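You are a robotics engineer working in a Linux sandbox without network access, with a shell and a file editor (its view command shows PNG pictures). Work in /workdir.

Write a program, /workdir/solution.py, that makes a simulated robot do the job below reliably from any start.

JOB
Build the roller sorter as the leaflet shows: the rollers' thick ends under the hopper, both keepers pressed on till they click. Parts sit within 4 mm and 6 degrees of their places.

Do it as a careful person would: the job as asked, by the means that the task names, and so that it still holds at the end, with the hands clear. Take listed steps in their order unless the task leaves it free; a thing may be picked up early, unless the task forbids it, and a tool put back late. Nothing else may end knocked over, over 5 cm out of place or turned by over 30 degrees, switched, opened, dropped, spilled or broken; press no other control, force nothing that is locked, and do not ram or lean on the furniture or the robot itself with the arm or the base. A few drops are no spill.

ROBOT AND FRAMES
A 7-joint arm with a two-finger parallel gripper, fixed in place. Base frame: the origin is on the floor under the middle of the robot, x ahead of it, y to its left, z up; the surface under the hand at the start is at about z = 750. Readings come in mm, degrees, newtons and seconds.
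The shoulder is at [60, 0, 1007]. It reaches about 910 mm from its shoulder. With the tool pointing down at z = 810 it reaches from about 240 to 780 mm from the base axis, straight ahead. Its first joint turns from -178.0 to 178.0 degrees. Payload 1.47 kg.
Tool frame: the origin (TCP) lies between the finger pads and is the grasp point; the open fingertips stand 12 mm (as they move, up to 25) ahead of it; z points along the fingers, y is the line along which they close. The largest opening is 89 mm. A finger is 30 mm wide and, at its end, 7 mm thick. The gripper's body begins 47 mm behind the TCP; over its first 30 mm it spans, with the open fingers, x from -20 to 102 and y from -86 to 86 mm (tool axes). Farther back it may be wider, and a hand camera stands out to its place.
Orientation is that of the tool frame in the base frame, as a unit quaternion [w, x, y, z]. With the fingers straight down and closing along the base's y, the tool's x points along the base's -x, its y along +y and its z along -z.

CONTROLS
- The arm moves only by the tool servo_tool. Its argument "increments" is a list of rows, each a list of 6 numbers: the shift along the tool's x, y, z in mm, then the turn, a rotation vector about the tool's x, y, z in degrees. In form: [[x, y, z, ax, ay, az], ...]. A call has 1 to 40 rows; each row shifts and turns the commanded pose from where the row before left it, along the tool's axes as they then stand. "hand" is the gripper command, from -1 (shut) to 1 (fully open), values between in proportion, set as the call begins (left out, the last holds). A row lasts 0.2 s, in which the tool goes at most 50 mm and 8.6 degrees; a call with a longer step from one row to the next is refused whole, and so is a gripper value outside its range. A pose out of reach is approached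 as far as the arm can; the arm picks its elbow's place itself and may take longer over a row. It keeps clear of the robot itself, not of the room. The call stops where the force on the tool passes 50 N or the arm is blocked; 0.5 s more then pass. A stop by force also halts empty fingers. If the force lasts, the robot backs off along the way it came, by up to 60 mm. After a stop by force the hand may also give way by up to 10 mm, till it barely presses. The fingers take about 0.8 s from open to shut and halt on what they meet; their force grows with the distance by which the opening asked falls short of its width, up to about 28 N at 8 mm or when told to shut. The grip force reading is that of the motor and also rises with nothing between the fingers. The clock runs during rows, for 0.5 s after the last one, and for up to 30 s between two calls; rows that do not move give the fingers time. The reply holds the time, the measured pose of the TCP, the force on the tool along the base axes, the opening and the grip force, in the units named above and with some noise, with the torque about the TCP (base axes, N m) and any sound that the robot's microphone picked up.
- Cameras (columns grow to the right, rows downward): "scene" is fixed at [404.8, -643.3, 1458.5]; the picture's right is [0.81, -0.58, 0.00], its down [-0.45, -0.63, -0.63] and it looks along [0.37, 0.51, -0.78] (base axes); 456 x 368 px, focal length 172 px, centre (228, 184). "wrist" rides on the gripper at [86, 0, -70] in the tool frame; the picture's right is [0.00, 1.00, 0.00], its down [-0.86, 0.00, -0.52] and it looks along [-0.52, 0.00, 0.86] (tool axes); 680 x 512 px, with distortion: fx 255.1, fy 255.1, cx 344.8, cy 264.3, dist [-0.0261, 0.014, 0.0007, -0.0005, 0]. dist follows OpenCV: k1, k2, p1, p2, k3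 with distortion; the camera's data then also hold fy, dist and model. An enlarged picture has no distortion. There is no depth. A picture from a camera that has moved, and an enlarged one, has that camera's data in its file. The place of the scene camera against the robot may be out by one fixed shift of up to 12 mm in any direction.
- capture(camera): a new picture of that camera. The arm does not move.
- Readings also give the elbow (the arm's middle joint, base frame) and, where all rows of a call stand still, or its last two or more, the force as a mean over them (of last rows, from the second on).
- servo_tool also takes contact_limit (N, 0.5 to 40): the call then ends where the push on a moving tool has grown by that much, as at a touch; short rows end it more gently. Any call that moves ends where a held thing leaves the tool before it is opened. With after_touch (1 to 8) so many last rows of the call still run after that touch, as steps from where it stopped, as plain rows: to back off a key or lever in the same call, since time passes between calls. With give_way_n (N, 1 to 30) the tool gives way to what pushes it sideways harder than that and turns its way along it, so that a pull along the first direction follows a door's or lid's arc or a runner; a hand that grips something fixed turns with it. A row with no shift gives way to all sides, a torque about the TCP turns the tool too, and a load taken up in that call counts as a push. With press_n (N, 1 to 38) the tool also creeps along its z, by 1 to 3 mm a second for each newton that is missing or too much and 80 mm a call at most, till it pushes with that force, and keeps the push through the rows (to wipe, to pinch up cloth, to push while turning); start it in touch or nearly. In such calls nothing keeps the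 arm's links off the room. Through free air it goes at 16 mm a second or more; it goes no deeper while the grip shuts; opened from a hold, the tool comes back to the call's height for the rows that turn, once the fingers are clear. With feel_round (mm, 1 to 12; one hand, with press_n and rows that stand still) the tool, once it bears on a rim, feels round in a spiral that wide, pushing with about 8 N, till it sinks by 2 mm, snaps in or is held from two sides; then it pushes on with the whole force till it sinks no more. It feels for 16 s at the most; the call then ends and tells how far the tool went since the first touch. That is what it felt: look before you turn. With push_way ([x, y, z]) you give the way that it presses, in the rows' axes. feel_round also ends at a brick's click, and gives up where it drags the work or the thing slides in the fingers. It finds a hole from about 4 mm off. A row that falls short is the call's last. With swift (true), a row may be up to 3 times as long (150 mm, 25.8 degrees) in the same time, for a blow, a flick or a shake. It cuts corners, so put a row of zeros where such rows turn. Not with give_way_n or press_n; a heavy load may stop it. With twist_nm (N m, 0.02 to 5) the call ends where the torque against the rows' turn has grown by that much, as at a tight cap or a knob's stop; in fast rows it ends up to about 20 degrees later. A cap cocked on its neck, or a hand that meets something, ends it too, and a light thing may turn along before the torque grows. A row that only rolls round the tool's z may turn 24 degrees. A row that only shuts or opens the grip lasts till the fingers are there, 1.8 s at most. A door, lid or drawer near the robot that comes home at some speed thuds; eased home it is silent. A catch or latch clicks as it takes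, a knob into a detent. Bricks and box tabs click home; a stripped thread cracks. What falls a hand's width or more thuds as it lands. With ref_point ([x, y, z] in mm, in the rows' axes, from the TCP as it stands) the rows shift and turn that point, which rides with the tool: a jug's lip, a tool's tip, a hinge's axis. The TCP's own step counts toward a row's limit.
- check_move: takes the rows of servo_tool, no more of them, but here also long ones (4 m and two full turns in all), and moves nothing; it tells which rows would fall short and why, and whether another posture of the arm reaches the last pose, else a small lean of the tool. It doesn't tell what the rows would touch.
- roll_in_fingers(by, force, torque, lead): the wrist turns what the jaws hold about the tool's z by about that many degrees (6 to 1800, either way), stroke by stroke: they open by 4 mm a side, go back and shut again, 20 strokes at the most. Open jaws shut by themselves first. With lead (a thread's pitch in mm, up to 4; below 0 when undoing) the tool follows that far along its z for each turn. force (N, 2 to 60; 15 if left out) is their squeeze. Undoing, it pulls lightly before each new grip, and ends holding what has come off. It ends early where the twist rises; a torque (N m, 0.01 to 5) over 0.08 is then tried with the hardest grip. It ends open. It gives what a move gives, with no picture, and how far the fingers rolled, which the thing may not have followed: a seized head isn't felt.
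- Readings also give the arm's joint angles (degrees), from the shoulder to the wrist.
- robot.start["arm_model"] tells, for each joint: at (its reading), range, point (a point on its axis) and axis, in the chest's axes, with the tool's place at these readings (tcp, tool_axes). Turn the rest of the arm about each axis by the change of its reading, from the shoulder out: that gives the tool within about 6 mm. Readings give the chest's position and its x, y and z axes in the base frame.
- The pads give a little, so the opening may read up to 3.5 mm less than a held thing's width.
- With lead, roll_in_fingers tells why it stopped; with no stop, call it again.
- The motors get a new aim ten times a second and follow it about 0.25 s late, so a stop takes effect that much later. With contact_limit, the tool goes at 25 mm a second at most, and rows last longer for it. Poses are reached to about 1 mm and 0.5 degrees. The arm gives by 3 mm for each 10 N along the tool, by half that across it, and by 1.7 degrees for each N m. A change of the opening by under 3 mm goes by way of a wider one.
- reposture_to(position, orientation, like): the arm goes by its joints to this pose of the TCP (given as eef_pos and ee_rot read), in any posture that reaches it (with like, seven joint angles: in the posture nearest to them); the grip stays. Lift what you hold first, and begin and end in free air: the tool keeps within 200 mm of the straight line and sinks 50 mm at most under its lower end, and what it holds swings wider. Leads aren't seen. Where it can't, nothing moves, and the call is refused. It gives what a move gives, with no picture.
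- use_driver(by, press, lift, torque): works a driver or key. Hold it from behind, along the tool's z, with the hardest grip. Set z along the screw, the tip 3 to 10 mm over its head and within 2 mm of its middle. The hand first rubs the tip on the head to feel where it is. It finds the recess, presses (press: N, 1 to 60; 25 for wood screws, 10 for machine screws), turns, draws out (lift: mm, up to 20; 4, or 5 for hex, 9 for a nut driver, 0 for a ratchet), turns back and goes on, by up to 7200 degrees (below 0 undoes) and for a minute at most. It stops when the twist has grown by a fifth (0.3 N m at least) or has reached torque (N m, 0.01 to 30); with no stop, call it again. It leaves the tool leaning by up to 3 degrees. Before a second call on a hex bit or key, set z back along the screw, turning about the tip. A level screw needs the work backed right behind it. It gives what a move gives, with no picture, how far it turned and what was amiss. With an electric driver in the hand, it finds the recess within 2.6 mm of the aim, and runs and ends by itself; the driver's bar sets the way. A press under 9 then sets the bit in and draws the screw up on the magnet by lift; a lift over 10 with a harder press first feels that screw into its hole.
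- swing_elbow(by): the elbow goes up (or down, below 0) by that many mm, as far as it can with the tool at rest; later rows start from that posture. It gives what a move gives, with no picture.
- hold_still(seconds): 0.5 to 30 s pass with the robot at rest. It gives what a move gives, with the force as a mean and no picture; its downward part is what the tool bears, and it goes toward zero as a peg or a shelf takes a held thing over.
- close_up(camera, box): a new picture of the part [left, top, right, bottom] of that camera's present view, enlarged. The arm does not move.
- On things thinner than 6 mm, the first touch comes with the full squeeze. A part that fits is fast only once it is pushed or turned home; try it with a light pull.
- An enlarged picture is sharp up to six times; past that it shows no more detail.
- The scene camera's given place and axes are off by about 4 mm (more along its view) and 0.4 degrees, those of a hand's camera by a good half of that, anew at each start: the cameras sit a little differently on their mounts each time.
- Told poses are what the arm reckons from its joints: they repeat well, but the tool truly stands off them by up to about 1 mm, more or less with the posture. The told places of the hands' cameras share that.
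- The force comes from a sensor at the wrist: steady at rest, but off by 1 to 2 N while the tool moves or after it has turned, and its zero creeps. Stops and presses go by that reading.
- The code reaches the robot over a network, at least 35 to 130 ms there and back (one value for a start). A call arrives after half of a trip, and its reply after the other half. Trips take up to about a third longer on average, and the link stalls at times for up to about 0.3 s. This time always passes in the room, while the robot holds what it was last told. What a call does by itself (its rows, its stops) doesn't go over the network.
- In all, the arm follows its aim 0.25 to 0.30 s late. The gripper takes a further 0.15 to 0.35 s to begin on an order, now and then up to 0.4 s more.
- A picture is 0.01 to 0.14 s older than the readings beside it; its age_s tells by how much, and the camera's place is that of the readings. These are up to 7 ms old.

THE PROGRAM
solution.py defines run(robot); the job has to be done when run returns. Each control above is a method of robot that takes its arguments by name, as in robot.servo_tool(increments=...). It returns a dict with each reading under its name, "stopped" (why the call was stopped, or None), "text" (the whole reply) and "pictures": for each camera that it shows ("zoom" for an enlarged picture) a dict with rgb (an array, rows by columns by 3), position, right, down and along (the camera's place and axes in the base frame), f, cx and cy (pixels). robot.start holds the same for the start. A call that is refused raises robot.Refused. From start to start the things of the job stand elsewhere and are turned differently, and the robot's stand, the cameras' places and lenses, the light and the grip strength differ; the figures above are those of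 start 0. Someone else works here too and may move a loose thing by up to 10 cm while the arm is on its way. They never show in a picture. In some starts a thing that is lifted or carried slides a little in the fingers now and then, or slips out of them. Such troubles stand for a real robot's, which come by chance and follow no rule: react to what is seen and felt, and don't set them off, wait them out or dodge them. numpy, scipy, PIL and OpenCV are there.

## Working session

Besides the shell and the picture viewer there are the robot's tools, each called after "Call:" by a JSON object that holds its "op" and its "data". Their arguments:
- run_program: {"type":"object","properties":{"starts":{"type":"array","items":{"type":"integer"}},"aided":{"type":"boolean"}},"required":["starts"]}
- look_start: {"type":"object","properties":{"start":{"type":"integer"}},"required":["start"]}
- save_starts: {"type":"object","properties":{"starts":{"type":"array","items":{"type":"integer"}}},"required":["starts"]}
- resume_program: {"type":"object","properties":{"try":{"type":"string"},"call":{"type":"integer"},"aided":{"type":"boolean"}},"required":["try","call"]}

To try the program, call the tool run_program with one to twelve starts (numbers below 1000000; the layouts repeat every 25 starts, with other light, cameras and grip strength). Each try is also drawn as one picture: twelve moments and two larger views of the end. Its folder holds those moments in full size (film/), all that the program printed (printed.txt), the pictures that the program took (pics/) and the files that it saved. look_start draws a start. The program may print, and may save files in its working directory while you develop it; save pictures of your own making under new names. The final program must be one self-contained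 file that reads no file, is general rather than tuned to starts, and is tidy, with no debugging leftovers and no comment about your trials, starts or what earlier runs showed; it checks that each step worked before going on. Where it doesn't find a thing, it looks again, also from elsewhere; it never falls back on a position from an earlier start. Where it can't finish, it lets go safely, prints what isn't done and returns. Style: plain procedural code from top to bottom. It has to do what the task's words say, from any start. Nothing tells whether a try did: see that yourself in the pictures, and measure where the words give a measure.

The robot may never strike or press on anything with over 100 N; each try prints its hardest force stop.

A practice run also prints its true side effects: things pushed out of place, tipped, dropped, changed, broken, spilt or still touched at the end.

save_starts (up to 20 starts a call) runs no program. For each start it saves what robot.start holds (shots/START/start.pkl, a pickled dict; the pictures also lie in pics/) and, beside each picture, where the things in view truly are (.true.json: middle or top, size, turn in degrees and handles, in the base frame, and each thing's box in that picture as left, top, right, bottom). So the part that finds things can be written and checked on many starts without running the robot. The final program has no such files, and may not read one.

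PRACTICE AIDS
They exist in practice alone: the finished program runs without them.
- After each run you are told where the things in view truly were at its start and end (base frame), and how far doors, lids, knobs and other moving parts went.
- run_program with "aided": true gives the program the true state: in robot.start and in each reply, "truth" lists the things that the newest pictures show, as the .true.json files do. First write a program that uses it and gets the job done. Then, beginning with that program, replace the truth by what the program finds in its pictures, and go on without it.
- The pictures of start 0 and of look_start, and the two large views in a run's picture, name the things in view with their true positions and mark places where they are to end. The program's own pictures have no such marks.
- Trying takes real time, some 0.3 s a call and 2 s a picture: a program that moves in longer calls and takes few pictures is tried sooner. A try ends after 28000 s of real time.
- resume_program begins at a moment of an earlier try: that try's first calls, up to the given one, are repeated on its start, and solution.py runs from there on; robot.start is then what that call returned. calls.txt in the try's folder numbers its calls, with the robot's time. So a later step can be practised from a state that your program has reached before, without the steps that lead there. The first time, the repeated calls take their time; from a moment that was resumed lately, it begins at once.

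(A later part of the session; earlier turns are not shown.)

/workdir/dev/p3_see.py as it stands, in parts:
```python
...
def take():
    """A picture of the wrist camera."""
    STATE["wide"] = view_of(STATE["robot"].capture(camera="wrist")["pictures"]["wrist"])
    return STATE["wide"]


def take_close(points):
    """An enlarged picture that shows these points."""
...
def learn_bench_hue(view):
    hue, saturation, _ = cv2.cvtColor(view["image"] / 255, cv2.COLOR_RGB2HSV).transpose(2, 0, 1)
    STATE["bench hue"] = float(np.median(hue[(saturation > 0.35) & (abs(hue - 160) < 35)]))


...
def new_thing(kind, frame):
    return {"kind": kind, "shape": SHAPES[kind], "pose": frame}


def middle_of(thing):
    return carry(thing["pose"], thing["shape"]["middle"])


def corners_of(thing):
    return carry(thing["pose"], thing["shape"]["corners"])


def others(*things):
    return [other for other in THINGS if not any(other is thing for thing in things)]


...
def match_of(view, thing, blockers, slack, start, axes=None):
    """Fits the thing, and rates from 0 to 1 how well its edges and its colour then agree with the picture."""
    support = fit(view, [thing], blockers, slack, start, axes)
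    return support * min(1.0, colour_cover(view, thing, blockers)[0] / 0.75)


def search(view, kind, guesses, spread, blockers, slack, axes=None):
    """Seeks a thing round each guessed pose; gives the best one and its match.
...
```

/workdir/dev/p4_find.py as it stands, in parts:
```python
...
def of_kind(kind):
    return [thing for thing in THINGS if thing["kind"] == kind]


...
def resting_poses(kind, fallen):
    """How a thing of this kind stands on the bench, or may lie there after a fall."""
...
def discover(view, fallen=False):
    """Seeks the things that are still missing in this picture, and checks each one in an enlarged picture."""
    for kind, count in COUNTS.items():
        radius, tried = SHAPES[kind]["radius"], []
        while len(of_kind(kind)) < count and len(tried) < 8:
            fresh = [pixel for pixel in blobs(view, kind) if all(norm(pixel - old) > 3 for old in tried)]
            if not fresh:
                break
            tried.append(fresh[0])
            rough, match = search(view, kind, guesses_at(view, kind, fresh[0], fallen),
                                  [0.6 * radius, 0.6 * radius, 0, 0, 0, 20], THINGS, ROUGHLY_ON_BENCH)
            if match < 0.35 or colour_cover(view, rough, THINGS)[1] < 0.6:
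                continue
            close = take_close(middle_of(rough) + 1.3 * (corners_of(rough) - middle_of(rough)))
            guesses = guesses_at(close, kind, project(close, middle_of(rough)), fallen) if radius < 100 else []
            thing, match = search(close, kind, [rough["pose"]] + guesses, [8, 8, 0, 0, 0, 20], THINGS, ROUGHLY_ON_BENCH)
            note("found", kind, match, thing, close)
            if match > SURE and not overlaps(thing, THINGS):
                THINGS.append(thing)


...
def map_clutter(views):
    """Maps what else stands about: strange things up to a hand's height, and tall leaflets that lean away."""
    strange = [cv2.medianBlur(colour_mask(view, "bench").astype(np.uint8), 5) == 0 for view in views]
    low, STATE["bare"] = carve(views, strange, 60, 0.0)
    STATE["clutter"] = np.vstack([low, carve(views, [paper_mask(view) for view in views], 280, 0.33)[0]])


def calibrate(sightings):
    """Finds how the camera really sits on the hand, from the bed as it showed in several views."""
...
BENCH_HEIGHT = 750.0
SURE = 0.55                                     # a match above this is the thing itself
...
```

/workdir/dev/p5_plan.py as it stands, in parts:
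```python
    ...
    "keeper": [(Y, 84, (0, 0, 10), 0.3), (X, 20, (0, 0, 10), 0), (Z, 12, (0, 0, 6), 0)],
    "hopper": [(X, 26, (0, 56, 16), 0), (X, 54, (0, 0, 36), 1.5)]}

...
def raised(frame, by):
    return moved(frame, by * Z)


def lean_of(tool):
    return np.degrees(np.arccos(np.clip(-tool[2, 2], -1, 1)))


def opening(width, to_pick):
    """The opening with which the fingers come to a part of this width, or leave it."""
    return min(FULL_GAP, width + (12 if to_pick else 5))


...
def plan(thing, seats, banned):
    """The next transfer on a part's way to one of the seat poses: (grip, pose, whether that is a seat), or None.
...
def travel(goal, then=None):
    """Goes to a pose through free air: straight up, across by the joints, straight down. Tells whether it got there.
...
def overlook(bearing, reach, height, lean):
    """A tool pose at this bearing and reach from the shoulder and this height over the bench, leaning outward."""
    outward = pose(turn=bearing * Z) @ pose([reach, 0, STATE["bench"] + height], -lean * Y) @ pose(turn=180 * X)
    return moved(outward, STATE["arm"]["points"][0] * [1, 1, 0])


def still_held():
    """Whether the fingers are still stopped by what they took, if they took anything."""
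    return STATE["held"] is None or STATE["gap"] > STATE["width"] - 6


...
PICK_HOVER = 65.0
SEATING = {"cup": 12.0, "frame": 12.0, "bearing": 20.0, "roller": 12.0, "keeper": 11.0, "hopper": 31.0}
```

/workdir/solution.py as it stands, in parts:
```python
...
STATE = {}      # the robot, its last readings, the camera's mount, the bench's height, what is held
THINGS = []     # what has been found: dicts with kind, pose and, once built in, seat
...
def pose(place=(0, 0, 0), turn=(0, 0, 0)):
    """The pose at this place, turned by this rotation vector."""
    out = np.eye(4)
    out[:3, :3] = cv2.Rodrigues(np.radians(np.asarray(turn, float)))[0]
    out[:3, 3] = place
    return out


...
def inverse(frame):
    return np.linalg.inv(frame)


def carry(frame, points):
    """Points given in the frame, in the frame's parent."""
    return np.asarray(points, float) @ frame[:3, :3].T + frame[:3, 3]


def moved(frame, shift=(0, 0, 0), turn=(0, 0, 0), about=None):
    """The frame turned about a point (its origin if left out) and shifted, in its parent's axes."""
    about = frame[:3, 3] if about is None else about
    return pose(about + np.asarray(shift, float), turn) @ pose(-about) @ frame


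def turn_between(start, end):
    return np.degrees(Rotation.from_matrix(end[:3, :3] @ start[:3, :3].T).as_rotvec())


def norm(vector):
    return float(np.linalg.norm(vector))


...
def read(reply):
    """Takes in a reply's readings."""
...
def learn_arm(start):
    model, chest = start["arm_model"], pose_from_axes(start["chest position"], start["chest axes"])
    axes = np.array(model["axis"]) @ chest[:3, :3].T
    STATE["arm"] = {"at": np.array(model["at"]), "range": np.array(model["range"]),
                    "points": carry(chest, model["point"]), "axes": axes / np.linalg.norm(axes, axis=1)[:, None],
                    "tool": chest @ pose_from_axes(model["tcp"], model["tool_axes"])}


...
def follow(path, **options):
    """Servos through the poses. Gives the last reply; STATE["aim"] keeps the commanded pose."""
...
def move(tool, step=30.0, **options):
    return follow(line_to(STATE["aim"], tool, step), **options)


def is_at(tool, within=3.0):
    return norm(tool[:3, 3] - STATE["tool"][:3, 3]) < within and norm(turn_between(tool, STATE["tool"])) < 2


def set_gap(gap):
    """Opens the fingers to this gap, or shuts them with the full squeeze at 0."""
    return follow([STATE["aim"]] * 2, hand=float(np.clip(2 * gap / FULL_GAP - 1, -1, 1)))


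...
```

```bash
cd /workdir; sed -i 's/(X, 54, (0, 0, 36), 1.5)\]}/(X, 54, (0, 0, 36), 1.5), (Y, 54, (0, 0, 40), 2)]}/' dev/p5_plan.py
sed -i 's/^                THINGS.append(thing)/                THINGS.append(dict(thing, view=close))/' dev/p4_find.py
cat > dev/p6_job.py <<'E'


# ---------------------------------------------------------------- looking round

def survey(fallen):
    """Looks over the bench from several places and notes the things that are missing; gives the pictures."""
    views = []
    for bearing, reach, lean in OUTLOOKS:
        if travel(overlook(bearing, reach, 310, lean)):
            views.append(take())
            discover(views[-1], fallen)
    return views


def look_down_at(point, height, turn, lean=0.0):
    """Brings the camera over a point, turned by so much from the arm's own plane."""
    x, y, _ = point - STATE["arm"]["points"][0]
    for tilt in (lean, lean + 15, lean + 30):
        tool = overlook(np.degrees(np.arctan2(y, x)), np.hypot(x, y), height, tilt) @ pose(turn=turn * Z)
        eye, sight = carry(tool, [86, 0, -70]), tool[:3, :3] @ [-0.35, 0, 0.94]
        if travel(moved(tool, (point - eye - sight * (point[2] - eye[2]) / sight[2]) * [1, 1, 0])):
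            return True
    return False


def settle_camera():
    """Calibrates the camera on the bed, and measures the things found so far anew."""
    bed, sightings = of_kind("bed")[0], []
    for height, turn, lean in [(210, 110, 0), (230, 0, 35), (210, 0, 0), (210, -110, 0)]:
        if look_down_at(carry(bed["pose"], 17 * Z), height, turn, lean):
            view = take_close(corners_of(bed))
            seen, match = search(view, "bed", [bed["pose"]], [12, 12, 0, 0, 0, 3], others(bed), (10, 10, 5, 1, 1, 5))
            match = match_of(view, seen, others(bed), (10, 10, 5, 1, 1, 5), 1.0)
            note("sighting", match, seen, view)
            if match > SURE:
                sightings.append((view["told"], inverse(view["camera"]) @ seen["pose"]))
    calibrate(sightings)
    for thing in others(bed):
        view = thing.pop("view")
        view["camera"] = view["told"] @ STATE["mount"]
        again, match = search(view, thing["kind"], [levelled(thing)], [8, 8, 0, 0, 0, 4], others(thing), ON_BENCH)
        if match > SURE:
            thing["pose"] = again["pose"]


def levelled(thing):
    """The resting pose that is nearest to the thing's pose."""
    frame = thing["pose"]
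    rest = min(resting_poses(thing["kind"], True), key=lambda rest: abs(rest[2, 3] - frame[2, 3]) + 100 * norm(rest[2, :3] - frame[2, :3]))
    x, y, _ = (frame[:3, :3] @ rest[:3, :3].T)[:, 0]
    return moved(rest, frame[:3, 3] * [1, 1, 0], np.degrees(np.arctan2(y, x)) * Z)


# ---------------------------------------------------------------- picking up

def around(thing, margin):
    return middle_of(thing) + (corners_of(thing) - middle_of(thing)) * (1 + margin / thing["shape"]["radius"])


def locate(thing):
    """Measures a loose thing from where the hand is. Tells whether it is still about there."""
    view = take_close(around(thing, 15))
    found, match = search(view, thing["kind"], [thing["pose"]], [7, 7, 0, 0, 0, 8], others(thing), ON_BENCH)
    note("locate", match, found, view)
    if match > SURE:
        thing["pose"] = found["pose"]
    return match > SURE


def pick_up(thing, grip):
    """Comes down on the thing from the hover and grips it. Tells whether it is in the fingers."""
    tool = thing["pose"] @ grip["tool"]
    set_gap(opening(grip["width"], True))
    move(raised(tool, STATE["aim"][2, 3] - tool[2, 3]))
    move(tool, 4.0, contact_limit=8.0)
    note("down", tool[:3, 3] - STATE["tool"][:3, 3], STATE["force"])
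    if is_at(tool):
        set_gap(0)
        note("shut", STATE["gap"], grip["width"], STATE["force"])
        if abs(STATE["gap"] + 1.5 - grip["width"]) < 4:
            STATE.update({"held": thing, "width": grip["width"], "in hand": inverse(grip["tool"])})
            move(raised(STATE["aim"], 30), 8.0)
            note("lifted", STATE["gap"], STATE["force"])
            return True
        set_gap(opening(grip["width"], True))
    move(raised(STATE["aim"], PICK_HOVER))
    return False


def let_go(rise):
    """Opens the fingers a little and rises clear of what they held."""
    set_gap(opening(STATE["width"], False))
    STATE["held"] = None
    move(raised(STATE["aim"], rise), 10.0)


# ---------------------------------------------------------------- setting in

def built():
    """The bed with all that is built in."""
    return of_kind("bed") + [thing for thing in THINGS if "seat" in thing]


def see_sorter(view):
    """Measures the bed with what is built on it."""
    group = built()
    for thing in group[1:]:
        thing["pose"] = group[0]["pose"] @ thing["seat"]
    match = fit(view, group, others(*group), (5, 5, 1, 0.1, 0.1, 2), 4.0)
    note("sorter", match, group, view)
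    return match


def see_held(view, widely):
    """Measures how the part sits in the fingers."""
    thing, slack = STATE["held"], (3, 1, 2, 0.4, 3, 0.4)
    seen = new_thing(thing["kind"], STATE["tool"] @ STATE["in hand"])
    if widely:
        seen, match = search(view, thing["kind"], [seen["pose"]], [6, 1, 6, 0, 10, 0], others(thing), slack, STATE["tool"])
    else:
        match = match_of(view, seen, others(thing), slack, 1.5, STATE["tool"])
    change = inverse(STATE["tool"]) @ seen["pose"] @ inverse(STATE["in hand"])
    note("held", match, change[:3, 3], turn_between(np.eye(4), change), seen, view)
    if match > 0.4:
        STATE["in hand"] = inverse(STATE["tool"]) @ seen["pose"]
    thing["pose"] = STATE["tool"] @ STATE["in hand"]
    return match > 0.4


def sight(seat, widely):
    """Measures the held part and its seat in one picture; gives the pose in which it would be seated."""
    thing, group = STATE["held"], built()
    thing["pose"] = STATE["tool"] @ STATE["in hand"]
    bed = group[0]
    if thing["kind"] in ("bearing", "keeper"):
        group = [one for one in group[1:] if one["kind"] in ("frame", "bearing") and one["seat"][0, 3] == seat[0, 3]]
    view = take_close(np.vstack([around(thing, 12), around(new_thing(thing["kind"], bed["pose"] @ seat), 25)]))
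    see_held(view, widely)
    match = fit(view, group, others(*group), (2, 2, 0.5, 0.15, 0.15, 1), 1.5)
    note("seat", match, group, view)
    return group[0]["pose"] @ inverse(group[0].get("seat", np.eye(4))) @ seat


def bring(goal, step=10.0, **options):
    """Moves the hand so that the held part comes to this pose."""
    return move(goal @ inverse(STATE["tool"] @ STATE["in hand"]) @ STATE["aim"], step, **options)


def height_over(goal):
    return (STATE["tool"] @ STATE["in hand"])[2, 3] - goal[2, 3]


def set_in(seat):
    """Aligns the held part over its seat by sight and lowers it in by feel."""
    thing = STATE["held"]
    depth = SEATING[thing["kind"].split()[-1]]
    thing["pose"] = STATE["tool"] @ STATE["in hand"]
    see_sorter(take())
    goal = sight(seat, True)
    bring(raised(goal, depth + 4))
    for _ in range(3):
        goal = sight(seat, False)
        off = carry(thing["pose"], thing["shape"]["corners"]) - carry(raised(goal, height_over(goal)), thing["shape"]["corners"])
        note("off", (middle_of(thing) - carry(goal, thing["shape"]["middle"])) @ goal[:3, :3], turn_between(goal, thing["pose"]))
        if norm(off[:, :2].mean(axis=0)) < 0.4 and abs(off).max() < 1.0:
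            break
        bring(raised(goal, depth + 4))
    reply = bring(raised(goal, -8), 1.2, contact_limit=8.0)
    note("touch", height_over(goal), STATE["force"], reply["stopped"], reply["text"][-150:])
    reply = follow([STATE["aim"]] * 5, press_n=30 if thing["kind"] == "keeper" else 15)
    note("press", height_over(goal), STATE["force"], reply["stopped"], reply["text"][-150:])
    goal = sight(seat, False)
    note("in", (middle_of(thing) - carry(goal, thing["shape"]["middle"])) @ goal[:3, :3], turn_between(goal, thing["pose"]))
    let_go(50)
    thing["seat"] = seat
    view = take_close(around(thing, 25))
    match = match_of(view, thing, others(thing), (3, 3, 3, 2, 2, 3), 2.0)
    note("after", match, (middle_of(thing) - carry(goal, thing["shape"]["middle"])) @ goal[:3, :3], turn_between(goal, thing["pose"]), thing, view)
    return True


def set_down(goal):
    """Stands the held part on the bench."""
    thing = STATE["held"]
    thing["pose"] = STATE["tool"] @ STATE["in hand"]
    see_held(take_close(around(thing, 15)), True)
    bring(raised(goal, 8))
    bring(raised(goal, -5), 1.2, contact_limit=5.0)
    thing["pose"] = goal
    let_go(PICK_HOVER)


def build_in(kind, place):
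    """Fetches a part of this kind and seats it at this place on the bed."""
    bed, banned, looks = of_kind("bed")[0], set(), 0
    seats = [pose(place, turn * Z) for turn in ((0,) if kind in ("roller", "hopper") else (0, 180))]
    for _ in range(12):
        loose = [thing for thing in of_kind(kind) if "seat" not in thing]
        if not loose:
            return False
        thing = min(loose, key=lambda thing: norm(middle_of(thing) - carry(bed["pose"], place)))
        planned = plan(thing, [bed["pose"] @ seat for seat in seats], banned)
        if planned is None:
            return False
        grip, goal, is_seat = planned
        tool = thing["pose"] @ grip["tool"]
        note("plan", kind, grip["width"], lean_of(tool), lean_of(goal @ grip["tool"]), is_seat, tool[:3, 3])
        hover = raised(tool, PICK_HOVER)
        if looks == 0 or norm(hover[:3, 3] - STATE["tool"][:3, 3]) > 20 or norm(turn_between(hover, STATE["tool"])) > 20:
            if not travel(hover, tool):
                banned.add(id(grip))
                continue
            looks += 1
            if not locate(thing):
                return False
            continue
        looks = 0
        if not pick_up(thing, grip):
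            continue
        tool = goal @ grip["tool"]
        if not travel(raised(tool, SEATING[kind.split()[-1]] + 25 if is_seat else 50), tool) or not still_held():
            note("lost on the way", STATE["gap"], STATE["tool"][:3, 3])
            return False
        if not is_seat:
            set_down(goal)
        elif set_in(min(seats, key=lambda seat: norm(turn_between(bed["pose"] @ seat, goal)))):
            return True
    return False


def run(robot):
    THINGS.clear()
    STATE.update(robot=robot, mount=np.eye(4), bench=BENCH_HEIGHT, held=None, clutter=np.zeros((0, 3)))
    read(robot.start)
    learn_arm(robot.start)
    STATE["aim"] = STATE["tool"]
    learn_bench_hue(view_of(robot.start["pictures"]["wrist"]))
    map_clutter(survey(False))
    settle_camera()
    for kind, place in STEPS:
        if not build_in(kind, place):
            print("not done:", kind)
            break
    travel(overlook(0, 400, 310, 0))


OUTLOOKS = [(0, 400, 10), (30, 420, 15), (33, 640, 31), (0, 620, 31), (-36, 640, 31), (-30, 420, 15)]
POCKET_FLOOR, SLOT_FLOOR = 8.0, 6.0
STEPS = ([(colour + " cup", (x, 0, POCKET_FLOOR)) for colour, x in [("red", -63), ("green", 0), ("yellow", 63)]]
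         + [("frame", (x, 0, SLOT_FLOOR)) for x in (-112, 112)]
         + [("bearing", (x, y, SLOT_FLOOR + 62)) for x in (-112, 112) for y in (20, -20)]
         + [("roller", (0, y, SLOT_FLOOR + 75)) for y in (20, -20)]
         + [("keeper", (x, 0, SLOT_FLOOR + 82)) for x in (-112, 112)] + [("hopper", (-68, 0, 103))])
E
cat > dev/shim.py <<'E'


# ======== development only
import pickle, time, traceback, json
np.set_printoptions(precision=2, suppress=True, linewidth=200)
NOTES, REPLIES, SHOTS = [], [], []
def note(tag, *args):
    words, things, view = [], [], None
    for a in args:
        if isinstance(a, dict) and 'image' in a: view = a
        elif isinstance(a, dict): things.append(a)
        elif isinstance(a, list) and a and isinstance(a[0], dict): things += a
        elif isinstance(a, (float, np.floating)): words.append(f'{a:.2f}')
        else: words.append(str(a).replace('\n', ' '))
    if things: words.append(f"{things[0]['kind']}@{middle_of(things[0]).round(1)}y{np.degrees(np.arctan2(things[0]['pose'][1,0],things[0]['pose'][0,0])):.1f}")
    line = f"{len(REPLIES)} {tag} " + ' '.join(words)
    if view is not None:
        line += f' #{len(SHOTS)}'
        SHOTS.append({'tag': tag, 'call': view.get('call'), 'camera': view['camera'], 'tool': view['hand']['pose'], 'gap': view.get('gap'),
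                      'things': [(t['kind'], t['pose'].copy()) for t in things], 'all': [(t['kind'], t['pose'].copy()) for t in THINGS if not any(t is u for u in things) and not any(t['kind']==u['kind'] and norm(middle_of(t)-middle_of(u))<15 for u in things)]})
    NOTES.append(line)
    if ECHO: print(line)
ECHO = False
_view_of = view_of
def view_of(picture):
    v = _view_of(picture); v['call'] = len(REPLIES); v['gap'] = STATE['gap']; return v
class Recorder:
    def __init__(s, robot): s.robot, s.start, s.Refused = robot, robot.start, robot.Refused
    def __getattr__(s, name):
        def call(**k):
            try: r = getattr(s.robot, name)(**k)
            except s.Refused as e:
                REPLIES.append((name, k, {'refused': str(e)})); note('REFUSED', name, str(e)[:200]); raise
            REPLIES.append((name, k, {**r, 'pictures': {c: {a: b for a, b in p.items() if a != 'rgb'} for c, p in (r.get('pictures') or {}).items()}}))
            if r.get('stopped') and 'contact_limit' not in k: note('STOPPED', name, r['stopped'], r.get('contact_force'))
            return r
        return call
_run = run
def run(robot):
    t0 = time.process_time()
    try: _run(Recorder(robot))
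    except Exception: print(traceback.format_exc()[-1200:])
    open('notes.txt', 'w').write('\n'.join(NOTES) + '\n')
    pickle.dump({'start': robot.start, 'replies': REPLIES, 'shots': SHOTS}, open('log.pkl', 'wb'))
    print('calls', len(REPLIES), 'cpu', round(time.process_time() - t0))
E
cat > dev/build.sh <<'E'
#!/bin/bash
cd /workdir
if [ "$1" = final ]; then python3 dev/strip.py; else cat dev/p[0-9]_*.py dev/shim.py > solution.py; fi
python3 -m py_compile solution.py && wc -l solution.py
E
chmod +x dev/build.sh; dev/build.sh
```

```text
1395 solution.py
```

Call:
{"op": "run_program", "data": {"starts": [100], "aided": true}}

```text
start 100: the program ran to its end; ended at 399 s after 290 calls; force stops 0; side effects: none; picture: runs/007_start100/film.png
truly, at the start (base frame, mm): sorter bed middle [499.0, -9.0, 817.0], turned 132.0 degrees; red catch cup middle [719.0, -376.0, 771.0], turned -24.0 degrees; green catch cup middle [702.0, -56.0, 771.0], turned 63.0 degrees; yellow catch cup middle [419.0, -383.0, 771.0], turned -156.0 degrees; end frame middle [582.0, 230.0, 796.0], turned -69.0 degrees; bronze bearing middle [661.0, 217.0, 760.0], turned -97.0 degrees; bronze bearing middle [666.0, 285.0, 760.0], turned -47.0 degrees; end frame middle [480.0, 249.0, 796.0], turned -86.0 degrees; bronze bearing middle [343.0, 179.0, 760.0], turned 96.0 degrees; bronze bearing middle [563.0, 335.0, 760.0], turned -38.0 degrees; stepped roller middle [599.0, -232.0, 773.0], turned 94.0 degrees; stepped roller middle [604.0, -293.0, 773.0], turned 94.0 degrees; blue hopper middle [829.0, 271.0, 772.0], turned -51.0 degrees; orange keeper middle [363.0, 343.0, 756.0], turned -128.0 degrees; orange keeper middle [510.0, 436.0, 756.0], turned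 156.0 degrees; roller rest middle [608.0, -261.0, 763.0], turned 4.0 degrees
truly, at the end (base frame, mm): sorter bed middle [499.0, -9.0, 817.0], turned 132.0 degrees; red catch cup middle [542.0, -56.0, 779.0], turned -48.0 degrees; green catch cup middle [499.0, -9.0, 779.0], turned -48.0 degrees; yellow catch cup middle [456.0, 38.0, 784.0], turned 133.0 degrees; end frame middle [575.0, -92.0, 805.0], turned -48.0 degrees; bronze bearing middle [561.0, -106.0, 830.0], turned -48.0 degrees; bronze bearing middle [439.0, 87.0, 830.0], turned -47.0 degrees; end frame middle [424.0, 73.0, 805.0], turned -47.0 degrees; bronze bearing middle [589.0, -78.0, 830.0], turned 133.0 degrees; bronze bearing middle [409.0, 60.0, 830.0], turned -48.0 degrees; stepped roller middle [490.0, -28.0, 833.0], turned -138.0 degrees; stepped roller middle [604.0, -293.0, 773.0], turned 94.0 degrees; blue hopper middle [829.0, 271.0, 772.0], turned -51.0 degrees; orange keeper middle [363.0, 343.0, 756.0], turned -128.0 degrees; orange keeper middle [510.0, 436.0, 756.0], turned 156.0 degrees; roller rest middle [608.0, -261.0, 763.0], turned 4.0 degrees
truly, parts that move: second cardboard box left flap turns from -90 (shut) to 60 (open) degrees: 7 at the start, 7 to 7 on the way, 7 at the end
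not done: roller
calls 290 cpu 47
```

```bash
cd /workdir; wc -l dev/p*.py; grep -v -E ' (travel|plan) ' runs/007_start100/notes.txt | cut -c1-230
```

```text
  235 dev/p1_shapes.py
  139 dev/p2_arm.py
  348 dev/p3_see.py
  144 dev/p4_find.py
  231 dev/p5_plan.py
  253 dev/p6_job.py
 1350 total
3 found bed 0.75 bed@[500.7  -6.7 816.5]y132.5 #0
4 found roller 0.84 roller@[ 606.5 -290.1  771.6]y4.5 #1
5 found roller 0.85 roller@[ 601.8 -228.8  771.2]y4.4 #2
6 found yellow cup 0.87 yellow cup@[ 421.9 -380.2  768.5]y24.2 #3
7 found keeper 0.83 keeper@[364.2 344.3 756.6]y52.3 #4
8 found keeper 0.29 keeper@[ 498.2 -265.   755.6]y4.2 #5
9 found frame 0.84 frame@[583.2 233.1 795.5]y111.1 #6
10 found frame 0.93 frame@[481.5 251.5 795.4]y94.3 #7
11 found bearing 0.76 bearing@[663.1 220.5 759. ]y83.4 #8
12 found bearing 0.72 bearing@[667.1 287.8 759.8]y133.4 #9
13 found bearing 0.76 bearing@[564.1 338.  759.1]y142.2 #10
14 found bearing 0.84 bearing@[344.2 180.8 758.4]y96.4 #11
17 found green cup 0.91 green cup@[704.2 -52.3 769. ]y63.3 #12
18 found keeper 0.59 keeper@[511.  438.8 757.7]y156.5 #13
21 found hopper 0.95 hopper@[830.7 275.  772. ]y-51.1 #14
24 found red cup 0.95 red cup@[ 723.3 -373.5  770.3]y156.5 #15
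28 found rest 0.73 rest@[ 610.6 -262.   762.5]y-175.4 #16
32 sighting 0.81 bed@[499.  -10.5 816.2]y132.4 #17
34 sighting 0.87 bed@[501.1  -7.3 816.8]y132.6 #18
36 sighting 0.80 bed@[499.8  -7.5 815.7]y132.5 #19
38 sighting 0.79 bed@[497.1  -7.4 815.8]y132.5 #20
38 mount [ 0.12  1.41 -0.76 -0.19  0.22  0.07] 750.47 1.67
40 locate 0.58 red cup@[ 719.6 -375.4  772.3]y156.7 #21
43 down [0.24 0.35 0.88] [-0.2  0.1  0.3]
44 shut 52.10 52 [0.  0.1 0.1]
45 lifted 52.10 [-0.4  0.2 -0.6]
49 sorter 0.77 bed@[497.9  -8.7 817.4]y132.4 #22
50 held 0.44 [-2.36 -0.36  0.73] [-0.11  0.17  0.25] red cup@[540.4 -53.4 814.7]y132.0 #23
50 seat 0.96 bed@[498.2  -8.8 817.6]y132.5 #24
52 held 0.51 [0.88 0.41 0.35] [-0.03 -0.66  0.19] red cup@[540.5 -56.  795.6]y132.6 #25
52 seat 0.90 bed@[498.   -9.1 817.5]y132.5 #26
52 off [-0.29  0.31 16.24] [0.53 0.28 0.09]
54 held 0.53 [ 0.03  0.15 -0.85] [ 0.2   1.94 -0.1 ] red cup@[541.1 -56.1 796.9]y132.7 #27
54 seat 0.92 bed@[498.4  -8.7 817.6]y132.5 #28
54 off [-0.77  0.56 17.37] [-1.35 -1.28  0.14]
56 held 0.56 [ 0.25 -0.14  0.21] [-0.13 -2.15  0.08] red cup@[541.8 -54.3 794.4]y132.8 #29
56 seat 0.87 bed@[498.2  -9.4 817.6]y132.5 #30
56 off [ 0.43 -1.78 14.81] [1.77 1.38 0.24]
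58 touch -0.22 [-0.1 -0.1  0.8] stopped in row 18: the force on the tool changed by as much as was asked; the commanded pose now lies on the row's line, as far along as the tool got  stopped in row 18: the force on the tool change
59 press -0.84 [-7.5  3.2 12.6] None bout the tool's z of: [60.0, -280.0] chest position: [-0.3, 0.0, 1007.0] chest axes: [[1.0, 0.0, 0.0004], [0.0, 1.0, -0.0001], [-0.0004, 0.0001, 1.0]]
60 held 0.51 [ 0.16  0.09 -0.03] [0.05 1.43 0.05] red cup@[541.9 -55.2 779.3]y132.2 #31
60 seat 0.89 bed@[498.5  -8.9 817.6]y132.5 #32
60 in [-0.44 -0.83 -0.23] [-0.53 -0.95 -0.32]
63 after 0.57 [-0.73 -0.14  0.73] [-1.15 -0.94  0.05] red cup@[541.6 -55.8 780.2]y132.6 #33
67 locate 0.73 green cup@[701.5 -55.4 771.4]y63.2 #34
70 down [0.14 0.27 0.25] [ 0.2  0.2 -0.1]
71 shut 52.10 52 [0.1 0.1 2.1]
72 lifted 52.10 [ 0.3  0.  -0.6]
76 sorter 0.80 bed@[498.5  -8.5 817.5]y132.5 #35
77 held 0.29 [ 0.29  0.43 -4.78] [-0.17 -2.49 -0.16] green cup@[497.6  -8.8 820.9]y-47.5 #36
77 seat 0.76 bed@[498.5  -8.6 817.7]y132.7 #37
79 held 0.47 [-0.47  0.39  0.51] [0.01 0.46 0.16] green cup@[497.6  -8.8 794.3]y-47.3 #38
79 seat 0.78 bed@[498.8  -8.5 818. ]y132.7 #39
79 off [-0.47 -0.94 14.44] [-0.24 -0.21 -0.01]
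81 held 0.63 [-0.1   0.05  0.09] [-0.07 -1.12 -0.15] green cup@[498.3  -8.8 797.2]y-47.0 #40
81 seat 0.79 bed@[498.5  -8.4 817.7]y132.7 #41
81 off [ 0.19 -0.27 17.65] [0.55 0.63 0.3 ]
82 touch 0.34 [-0.4 -0.3  0.5] stopped in row 19: the force on the tool changed by as much as was asked; the commanded pose now lies on the row's line, as far along as the tool got  stopped in row 19: the force on the tool changed
83 press 0.04 [-6.7 -0.3 13.3] None urn about the tool's z of: [130.0, -230.0] chest position: [-0.2, -0.1, 1007.0] chest axes: [[1.0, 0.0, 0.0004], [0.0, 1.0, 0.0], [-0.0004, 0.0, 1.0]]
84 held 0.66 [ 0.62 -0.   -0.38] [-0.05  0.85 -0.25] green cup@[499.3  -9.1 779.9]y-47.3 #42
84 seat 0.81 bed@[498.6  -8.4 817.8]y132.7 #43
84 in [1.12 0.14 0.29] [-0.18 -0.23  0.01]
87 after 0.63 [ 0.11  0.06 -0.42] [ 0.11 -0.17 -0.07] green cup@[498.5  -8.4 779.2]y-47.4 #44
91 locate 0.73 yellow cup@[ 418.8 -382.3  771.5]y24.2 #45
94 down [-0.05  0.11 -0.28] [-0.2  0.1 -0.2]
95 shut 52.10 52 [-0.2 -0.1  0.1]
96 lifted 52.10 [ 0.3 -0.4 -0.4]
100 sorter 0.84 bed@[498.6  -8.5 817.5]y132.6 #46
101 held 0.43 [-5.5   0.61 -2.17] [ 0.17 10.99  0.03] yellow cup@[454.4  38.5 819.3]y-47.0 #47
101 seat 0.80 bed@[499.   -8.4 817.6]y132.7 #48
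103 held 0.32 [ 0.36 -0.23  0.21] [ 0.16 -0.24 -0.28] yellow cup@[456.9  37.3 796.1]y-47.2 #49
103 seat 0.84 bed@[498.7  -8.4 817.4]y132.7 #50
103 off [ 0.9   0.03 17.06] [ 0.08  0.5  -0.05]
105 held 0.38 [ 0.61 -0.07 -0.09] [ 0.16 -0.03 -0.15] yellow cup@[456.2  37.7 794.9]y-47.2 #51
105 seat 0.85 bed@[498.7  -8.4 817.5]y132.7 #52
105 off [-0.27 -0.11 15.48] [-0.26  0.07 -0.03]
106 touch 8.20 [-0.7  0.2  0.7] stopped in row 11: the force on the tool changed by as much as was asked; the commanded pose now lies on the row's line, as far along as the tool got  stopped in row 11: the force on the tool change
107 press 7.99 [-5.1 -2.9 15.4] None ut the tool's z of: [140.0, -220.0] chest position: [-0.2, -0.2, 1007.0] chest axes: [[1.0, 0.0, 0.0003], [0.0, 1.0, 0.0001], [-0.0003, -0.0001, 1.0]]
108 held 0.36 [ 0.61  0.03 -0.24] [ 0.16 -0.22 -0.14] yellow cup@[456.2  37.8 787.6]y-47.4 #53
108 seat 0.85 bed@[498.6  -8.5 817.9]y132.8 #54
108 in [-0.33  0.33  7.59] [-0.13  0.05 -0.31]
111 after 0.35 [-0.97  0.26  6.38] [ 1.1   2.88 -0.97] yellow cup@[455.3  38.7 786.2]y-48.2 #55
113 locate 0.92 frame@[581.4 230.4 796.6]y111.1 #56
116 down [-0.41  0.01 -0.24] [ 0.7 -0.1  0.3]
117 shut 20.10 20 [ 0.  -0.3  0.3]
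118 lifted 20.10 [-0.3  0.  -3.4]
122 sorter 0.71 bed@[497.9  -8.5 817. ]y132.6 #57
123 held 0.89 [-0.53 -1.51  0.61] [0.   0.09 0.09] frame@[573.8 -90.  839.6]y132.7 #58
123 seat 0.75 bed@[498.4  -8.6 817.1]y132.6 #59
125 held 0.95 [ 0.34  0.96 -0.41] [-0.11 -0.07 -0.16] frame@[574.8 -92.1 819.4]y132.9 #60
125 seat 0.72 bed@[498.5  -8.9 817.1]y132.6 #61
125 off [-0.91  0.15 16.8 ] [-0.07  0.22  0.25]
127 held 0.93 [-0.02  0.22  0.14] [-0.12  0.08  0.04] frame@[574.1 -90.6 818.3]y132.3 #62
127 seat 0.72 bed@[498.5  -9.  817. ]y132.6 #63
127 off [ 0.71 -0.42 15.61] [ 0.32 -0.4  -0.27]
129 held 0.94 [ 0.22  0.08 -0.45] [ 0.07  0.01 -0.02] frame@[574.3 -91.7 818.9]y132.9 #64
129 seat 0.73 bed@[498.4  -8.8 816.9]y132.6 #65
129 off [-0.35  0.31 16.16] [0.17 0.24 0.23]
131 touch 10.46 [-0.3  0.  -3.3] stopped in row 9: the force on the tool changed by as much as was asked; the commanded pose now lies on the row's line, as far along as the tool got ] stopped in row 9: the force on the tool change
132 press 1.96 [-7.3  0.5 13.1] None ut the tool's z of: [260.0, -130.0] chest position: [-0.3, -0.1, 1007.0] chest axes: [[1.0, 0.0, 0.0004], [0.0, 1.0, -0.0001], [-0.0004, 0.0001, 1.0]]
133 held 0.95 [-0.56 -0.32  0.19] [ 0.37  0.35 -0.12] frame@[574.3 -91.6 804.5]y132.6 #66
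133 seat 0.72 bed@[497.9  -8.8 816.8]y132.7 #67
133 in [-0.57 -0.03  1.8 ] [ 0.62 -0.14 -0.09]
136 after 0.97 [-0.73 -0.33  1.54] [ 0.74 -0.2  -0.14] frame@[574.6 -91.5 804.3]y132.6 #68
140 locate 0.94 frame@[479.5 249.6 796.3]y94.4 #69
143 down [ 0.63  0.02 -0.46] [0.1 0.2 0.1]
144 shut 20.10 20 [-0.1 -0.2  0.2]
145 lifted 20.10 [ 0.2 -0.2 -3.2]
149 sorter 0.69 bed@[498.9  -8.2 817.5]y132.7 #70
150 held 0.91 [ 0.7  -0.62  0.56] [-0.52 -0.08 -0.08] frame@[421.9  74.4 838.4]y132.6 #71
150 seat 0.66 bed@[499.   -8.5 817.5]y132.8 #72
152 held 0.92 [ 0.57 -0.08 -0.02] [ 0.18 -0.   -0.  ] frame@[423.5  74.7 818.9]y132.8 #73
152 seat 0.61 bed@[499.   -8.6 817.4]y132.8 #74
152 off [ 0.44 -1.21 15.71] [-0.08  0.29  0.01]
154 held 0.86 [ 0.    0.06 -0.13] [ 0.02 -0.   -0.08] frame@[423.1  73.7 818.8]y132.7 #75
154 seat 0.65 bed@[499.   -8.6 817.1]y132.7 #76
154 off [-0.01  0.   15.64] [-0.17  0.25  0.04]
155 touch 1.45 [-0.6 -0.2 -2.4] stopped in row 16: the force on the tool changed by as much as was asked; the commanded pose now lies on the row's line, as far along as the tool got  stopped in row 16: the force on the tool change
156 press 1.45 [-4.3 -1.9 10.3] None ut the tool's z of: [210.0, -140.0] chest position: [-0.1, -0.2, 1007.0] chest axes: [[1.0, 0.0, 0.0002], [0.0, 1.0, 0.0001], [-0.0002, -0.0001, 1.0]]
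157 held 0.88 [0.02 0.14 0.41] [ 0.05  0.08 -0.03] frame@[423.6  74.1 804.2]y132.6 #77
157 seat 0.58 bed@[498.9  -8.8 816.9]y132.6 #78
157 in [-0.11 -0.59  1.15] [ 0.03 -0.32  0.09]
160 after 0.92 [-0.18 -0.52  1.92] [ 0.06 -0.44  0.18] frame@[423.6  74.  805. ]y132.7 #79
164 locate 0.81 bearing@[660.6 217.5 759.7]y83.6 #80
167 down [-0.05 -0.15 -0.51] [0.1 0.2 0.1]
168 shut 32.00 32 [0.  0.2 0. ]
169 lifted 32.00 [-0.1  0.  -1.3]
173 sorter 0.79 bed@[498.2  -8.7 817.3]y132.5 #81
174 held 0.91 [-0.46 -0.61  1.81] [ 0.17  0.44 -0.08] bearing@[ 559.8 -104.6  870.4]y132.6 #82
174 seat 0.85 frame@[574.1 -91.9 803.6]y132.6 #83
176 held 0.84 [-0.24  0.33 -0.7 ] [-0.13  0.06  0.01] bearing@[ 558.9 -105.8  852.8]y132.6 #84
176 seat 0.90 frame@[574.1 -92.  804.5]y132.6 #85
176 off [ 0.27  0.62 23.12] [ 0.08 -0.    0.03]
178 held 0.90 [ 0.45  0.29 -0.43] [0.04 0.15 0.03] bearing@[ 560.2 -105.9  854.1]y132.6 #86
178 seat 0.88 frame@[574.4 -91.8 804.7]y132.6 #87
178 off [-0.6   0.09 24.12] [ 0.27 -0.07  0.03]
180 held 0.91 [-0.02 -0.2   0.25] [ 0.09  0.08 -0.06] bearing@[ 559.5 -104.7  853.7]y132.6 #88
180 seat 0.88 frame@[574.4 -91.8 804.8]y132.6 #89
180 off [ 0.66 -0.22 23.68] [-0.14  0.1  -0.02]
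182 touch -0.32 [-0.2 -0.1  0.4] stopped in row 26: the force on the tool changed by as much as was asked; the commanded pose now lies on the row's line, as far along as the tool got  stopped in row 26: the force on the tool chang
183 press -0.42 [-5.9  0.5 14. ] None out the tool's z of: [270.0, -130.0] chest position: [-0.3, 0.0, 1007.0] chest axes: [[1.0, 0.0, 0.0004], [0.0, 1.0, -0.0001], [-0.0004, 0.0001, 1.0]]
184 held 0.82 [-0.48 -0.19  0.65] [-0.05 -0.42 -0.08] bearing@[ 560.1 -106.3  829. ]y132.6 #90
184 seat 0.89 frame@[574.5 -91.8 804.4]y132.6 #91
184 in [-0.78  0.39 -0.66] [ 0.06 -0.06  0.04]
187 after 0.95 [-0.49 -0.21 -0.15] [-0.04  0.11 -0.05] bearing@[ 560.3 -105.6  829.5]y132.5 #92
191 locate 0.80 bearing@[342.4 179.4 759.7]y96.3 #93
194 down [ 0.12  0.03 -0.83] [0.1 0.  0.2]
195 shut 32.00 32 [0.  0.3 0.2]
196 lifted 32.00 [ 0.  -0.2 -1.1]
200 sorter 0.76 bed@[498.6  -8.8 817.7]y132.5 #94
201 held 0.46 [-1.71 -0.64 -0.09] [-0.09 11.07 -0.04] bearing@[589.5 -76.6 872.8]y132.5 #95
201 seat 0.83 frame@[574.3 -91.7 803.4]y132.5 #96
203 held 0.54 [-2.04  0.02  1.56] [-0.06  0.84 -0.17] bearing@[588.1 -78.9 851.4]y132.5 #97
203 seat 0.84 frame@[574.  -91.9 804.3]y132.6 #98
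203 off [ 0.23  0.77 21.89] [ 0.68 -0.71 -0.1 ]
205 held 0.53 [-0.02  0.43  0.1 ] [-0.09  0.43  0.01] bearing@[588.8 -78.8 853.4]y133.0 #99
205 seat 0.97 frame@[574.4 -91.9 804.3]y132.6 #100
205 off [-0.06  0.35 23.84] [ 0.11 -0.25  0.44]
207 held 0.55 [-0.03  0.11 -0.05] [ 0.06  0.08 -0.04] bearing@[588.2 -79.1 852.5]y132.4 #101
207 seat 0.88 frame@[574.5 -91.8 804.5]y132.6 #102
207 off [ 0.15  1.18 22.77] [-0.08  0.45 -0.14]
209 touch 12.69 [-0.1  0.   0.5] stopped in row 16: the force on the tool changed by as much as was asked; the commanded pose now lies on the row's line, as far along as the tool got  stopped in row 16: the force on the tool chang
210 press 11.70 [-4.   1.5 14.7] None out the tool's z of: [260.0, -140.0] chest position: [-0.2, 0.0, 1007.0] chest axes: [[1.0, 0.0, 0.0004], [0.0, 1.0, -0.0001], [-0.0004, 0.0001, 1.0]]
211 held 0.52 [ 0.94 -0.38 -1.03] [0.04 0.25 0.09] bearing@[591.4 -78.1 842.3]y132.7 #103
211 seat 0.78 frame@[574.8 -92.7 804.5]y133.1 #104
211 in [-0.58 -2.22 12.42] [ 0.36 -0.69 -0.41]
214 after 0.13 [-0.6  -4.93 15.05] [ 4.09 -2.35 -0.01] bearing@[593.4 -76.3 844.9]y133.2 #105
218 locate 0.79 bearing@[562.4 334.5 759.6]y141.9 #106
221 down [-0.22  0.18 -0.82] [-0.2  0.1  0.1]
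222 shut 32.00 32 [-0.1 -0.1  0.2]
223 lifted 32.00 [ 0.1  0.1 -0.9]
227 sorter 0.72 bed@[499.1  -8.2 818.2]y132.6 #107
228 held 0.65 [-0.9  -0.79  0.61] [ 0.02  4.19 -0.19] bearing@[407.5  61.  873.1]y132.6 #108
228 seat 0.90 frame@[423.4  74.  804.9]y132.7 #109
230 held 0.95 [0.54 0.43 0.64] [ 0.07 -3.5   0.08] bearing@[408.7  59.7 854. ]y132.6 #110
230 seat 0.87 frame@[423.3  73.9 804.8]y132.7 #111
230 off [-0.46  0.41 23.98] [-2.46  2.33 -0.12]
232 held 0.94 [0.02 0.02 0.05] [-0.02 -0.04  0.05] bearing@[409.   60.4 853.7]y132.5 #112
232 seat 0.84 frame@[423.3  73.9 804.8]y132.7 #113
232 off [-0.22 -0.27 23.71] [-0.23  0.4  -0.16]
234 held 0.93 [-0.08  0.11 -0.16] [-0.01  0.01  0.06] bearing@[409.   60.3 854.5]y133.1 #114
234 seat 0.89 frame@[423.3  73.9 804.8]y132.6 #115
234 off [-0.28 -0.16 24.45] [ 0.03 -0.24  0.44]
235 touch -0.45 [-0.6 -0.1  0.8] stopped in row 25: the force on the tool changed by as much as was asked; the commanded pose now lies on the row's line, as far along as the tool got  stopped in row 25: the force on the tool chang
236 press -0.65 [-5.5 -2.1 13.4] None ut the tool's z of: [210.0, -150.0] chest position: [-0.2, -0.2, 1007.0] chest axes: [[1.0, 0.0, 0.0003], [0.0, 1.0, 0.0001], [-0.0003, -0.0001, 1.0]]
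237 held 0.92 [-0.4   0.28  0.53] [ 0.01  0.12 -0.16] bearing@[409.1  59.1 828.8]y132.6 #116
237 seat 0.89 frame@[423.5  73.5 804.2]y132.7 #117
237 in [-0.73  0.33 -0.58] [ 0.32 -0.19 -0.13]
240 after 0.96 [-0.13  0.06 -0.28] [-0.11 -0.01 -0.14] bearing@[408.9  59.7 829.1]y132.6 #118
244 locate 0.79 bearing@[665.1 284.9 759.8]y133.2 #119
247 down [-0.43 -0.11 -0.57] [ 0.2 -0.2  0. ]
248 shut 32.00 32 [0.2 0.  0.2]
249 lifted 32.00 [ 0.3  0.  -1. ]
253 sorter 0.64 bed@[498.9  -8.1 818.3]y132.5 #120
254 held 0.92 [-0.51 -0.4   1.31] [ 0.19  0.63 -0.13] bearing@[437.5  87.7 873.3]y132.8 #121
254 seat 0.93 frame@[423.3  73.9 804.6]y132.7 #122
256 held 0.89 [ 0.25  0.34 -0.01] [ 0.15 -0.06 -0.1 ] bearing@[438.4  87.3 853.9]y132.9 #123
256 seat 0.79 frame@[423.9  73.5 804.3]y133.1 #124
256 off [ 0.26 -0.14 24.27] [ 0.02  0.04 -0.15]
257 touch 18.67 [-1.1 -0.5  1. ] stopped in row 10: the force on the tool changed by as much as was asked; the commanded pose now lies on the row's line, as far along as the tool got  stopped in row 10: the force on the tool chang
258 press -0.53 [-4.1 -1.3  8.2] None ut the tool's z of: [200.0, -140.0] chest position: [-0.1, -0.2, 1007.0] chest axes: [[1.0, 0.0, 0.0002], [0.0, 1.0, 0.0001], [-0.0002, -0.0001, 1.0]]
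259 held 0.94 [-0.05  0.09 -0.13] [-0.09  0.2  -0.07] bearing@[438.7  86.7 829.2]y132.9 #125
259 seat 0.67 frame@[424.   73.5 804.5]y133.1 #126
259 in [-0.42  0.16 -0.57] [ 0.3  -0.26 -0.26]
262 after 0.97 [-0.05  0.13 -0.66] [-0.29  0.17 -0.27] bearing@[438.5  87.  829.1]y132.8 #127
266 locate 0.94 roller@[ 598.7 -231.4  773.1]y4.5 #128
269 down [-0.54 -1.17 -0.26] [-0.3 -0.3  0.2]
270 shut 28.40 29 [-1.8  0.1  3.2]
271 lifted 28.40 [-0.2  0.1 -3.8]
275 sorter 0.69 bed@[498.3  -8.5 817.5]y132.4 #129
276 held 0.31 [-0.91 -0.44 -2.65] [ 0.03 14.68  0.33] roller@[485.9 -24.  873.2]y132.1 #130
276 seat 0.71 bed@[499.4  -8.3 818.2]y132.5 #131
278 held 0.93 [1.16 0.32 0.01] [ 0.12 -0.4  -0.09] roller@[488.9 -25.4 848.8]y132.6 #132
278 seat 0.75 bed@[499.4  -8.2 818.3]y132.5 #133
278 off [ 1.06 -0.37 16.29] [-0.57 -0.46  0.03]
280 held 0.93 [0.26 0.07 0.32] [ 0.12 -0.03 -0.01] roller@[488.3 -26.3 847.3]y132.5 #134
280 seat 0.70 bed@[499.3  -8.  818.1]y132.5 #135
280 off [ 0.54  0.75 14.95] [ 0.15 -0.09 -0.02]
282 held 0.93 [-0.   -0.15  0.11] [0.13 0.01 0.07] roller@[489.3 -26.6 848.3]y132.5 #136
282 seat 0.71 bed@[499.3  -8.  818. ]y132.5 #137
282 off [-0.4   0.24 16.06] [0.12 0.01 0.01]
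284 touch 0.75 [ 0.1  0.  -2.4] stopped in row 17: the force on the tool changed by as much as was asked; the commanded pose now lies on the row's line, as far along as the tool got  stopped in row 17: the force on the tool change
285 press 0.74 [-5.1 -0.2 11. ] None turn about the tool's z of: [310.0, -40.0] chest position: [-0.2, -0.1, 1007.0] chest axes: [[1.0, 0.0, 0.0003], [0.0, 1.0, 0.0], [-0.0003, 0.0, 1.0]]
286 held 0.96 [-0.24  0.13 -0.09] [ 0.12  0.08 -0.  ] roller@[489.9 -26.7 833. ]y132.5 #138
286 seat 0.72 bed@[499.5  -8.  818.1]y132.6 #139
286 in [-0.71 -0.19  0.79] [ 0.   -0.09 -0.07]
289 after 0.84 [-0.9  -0.38  1.32] [-0.37  0.36  0.01] roller@[490.2 -26.7 833.6]y132.6 #140
```

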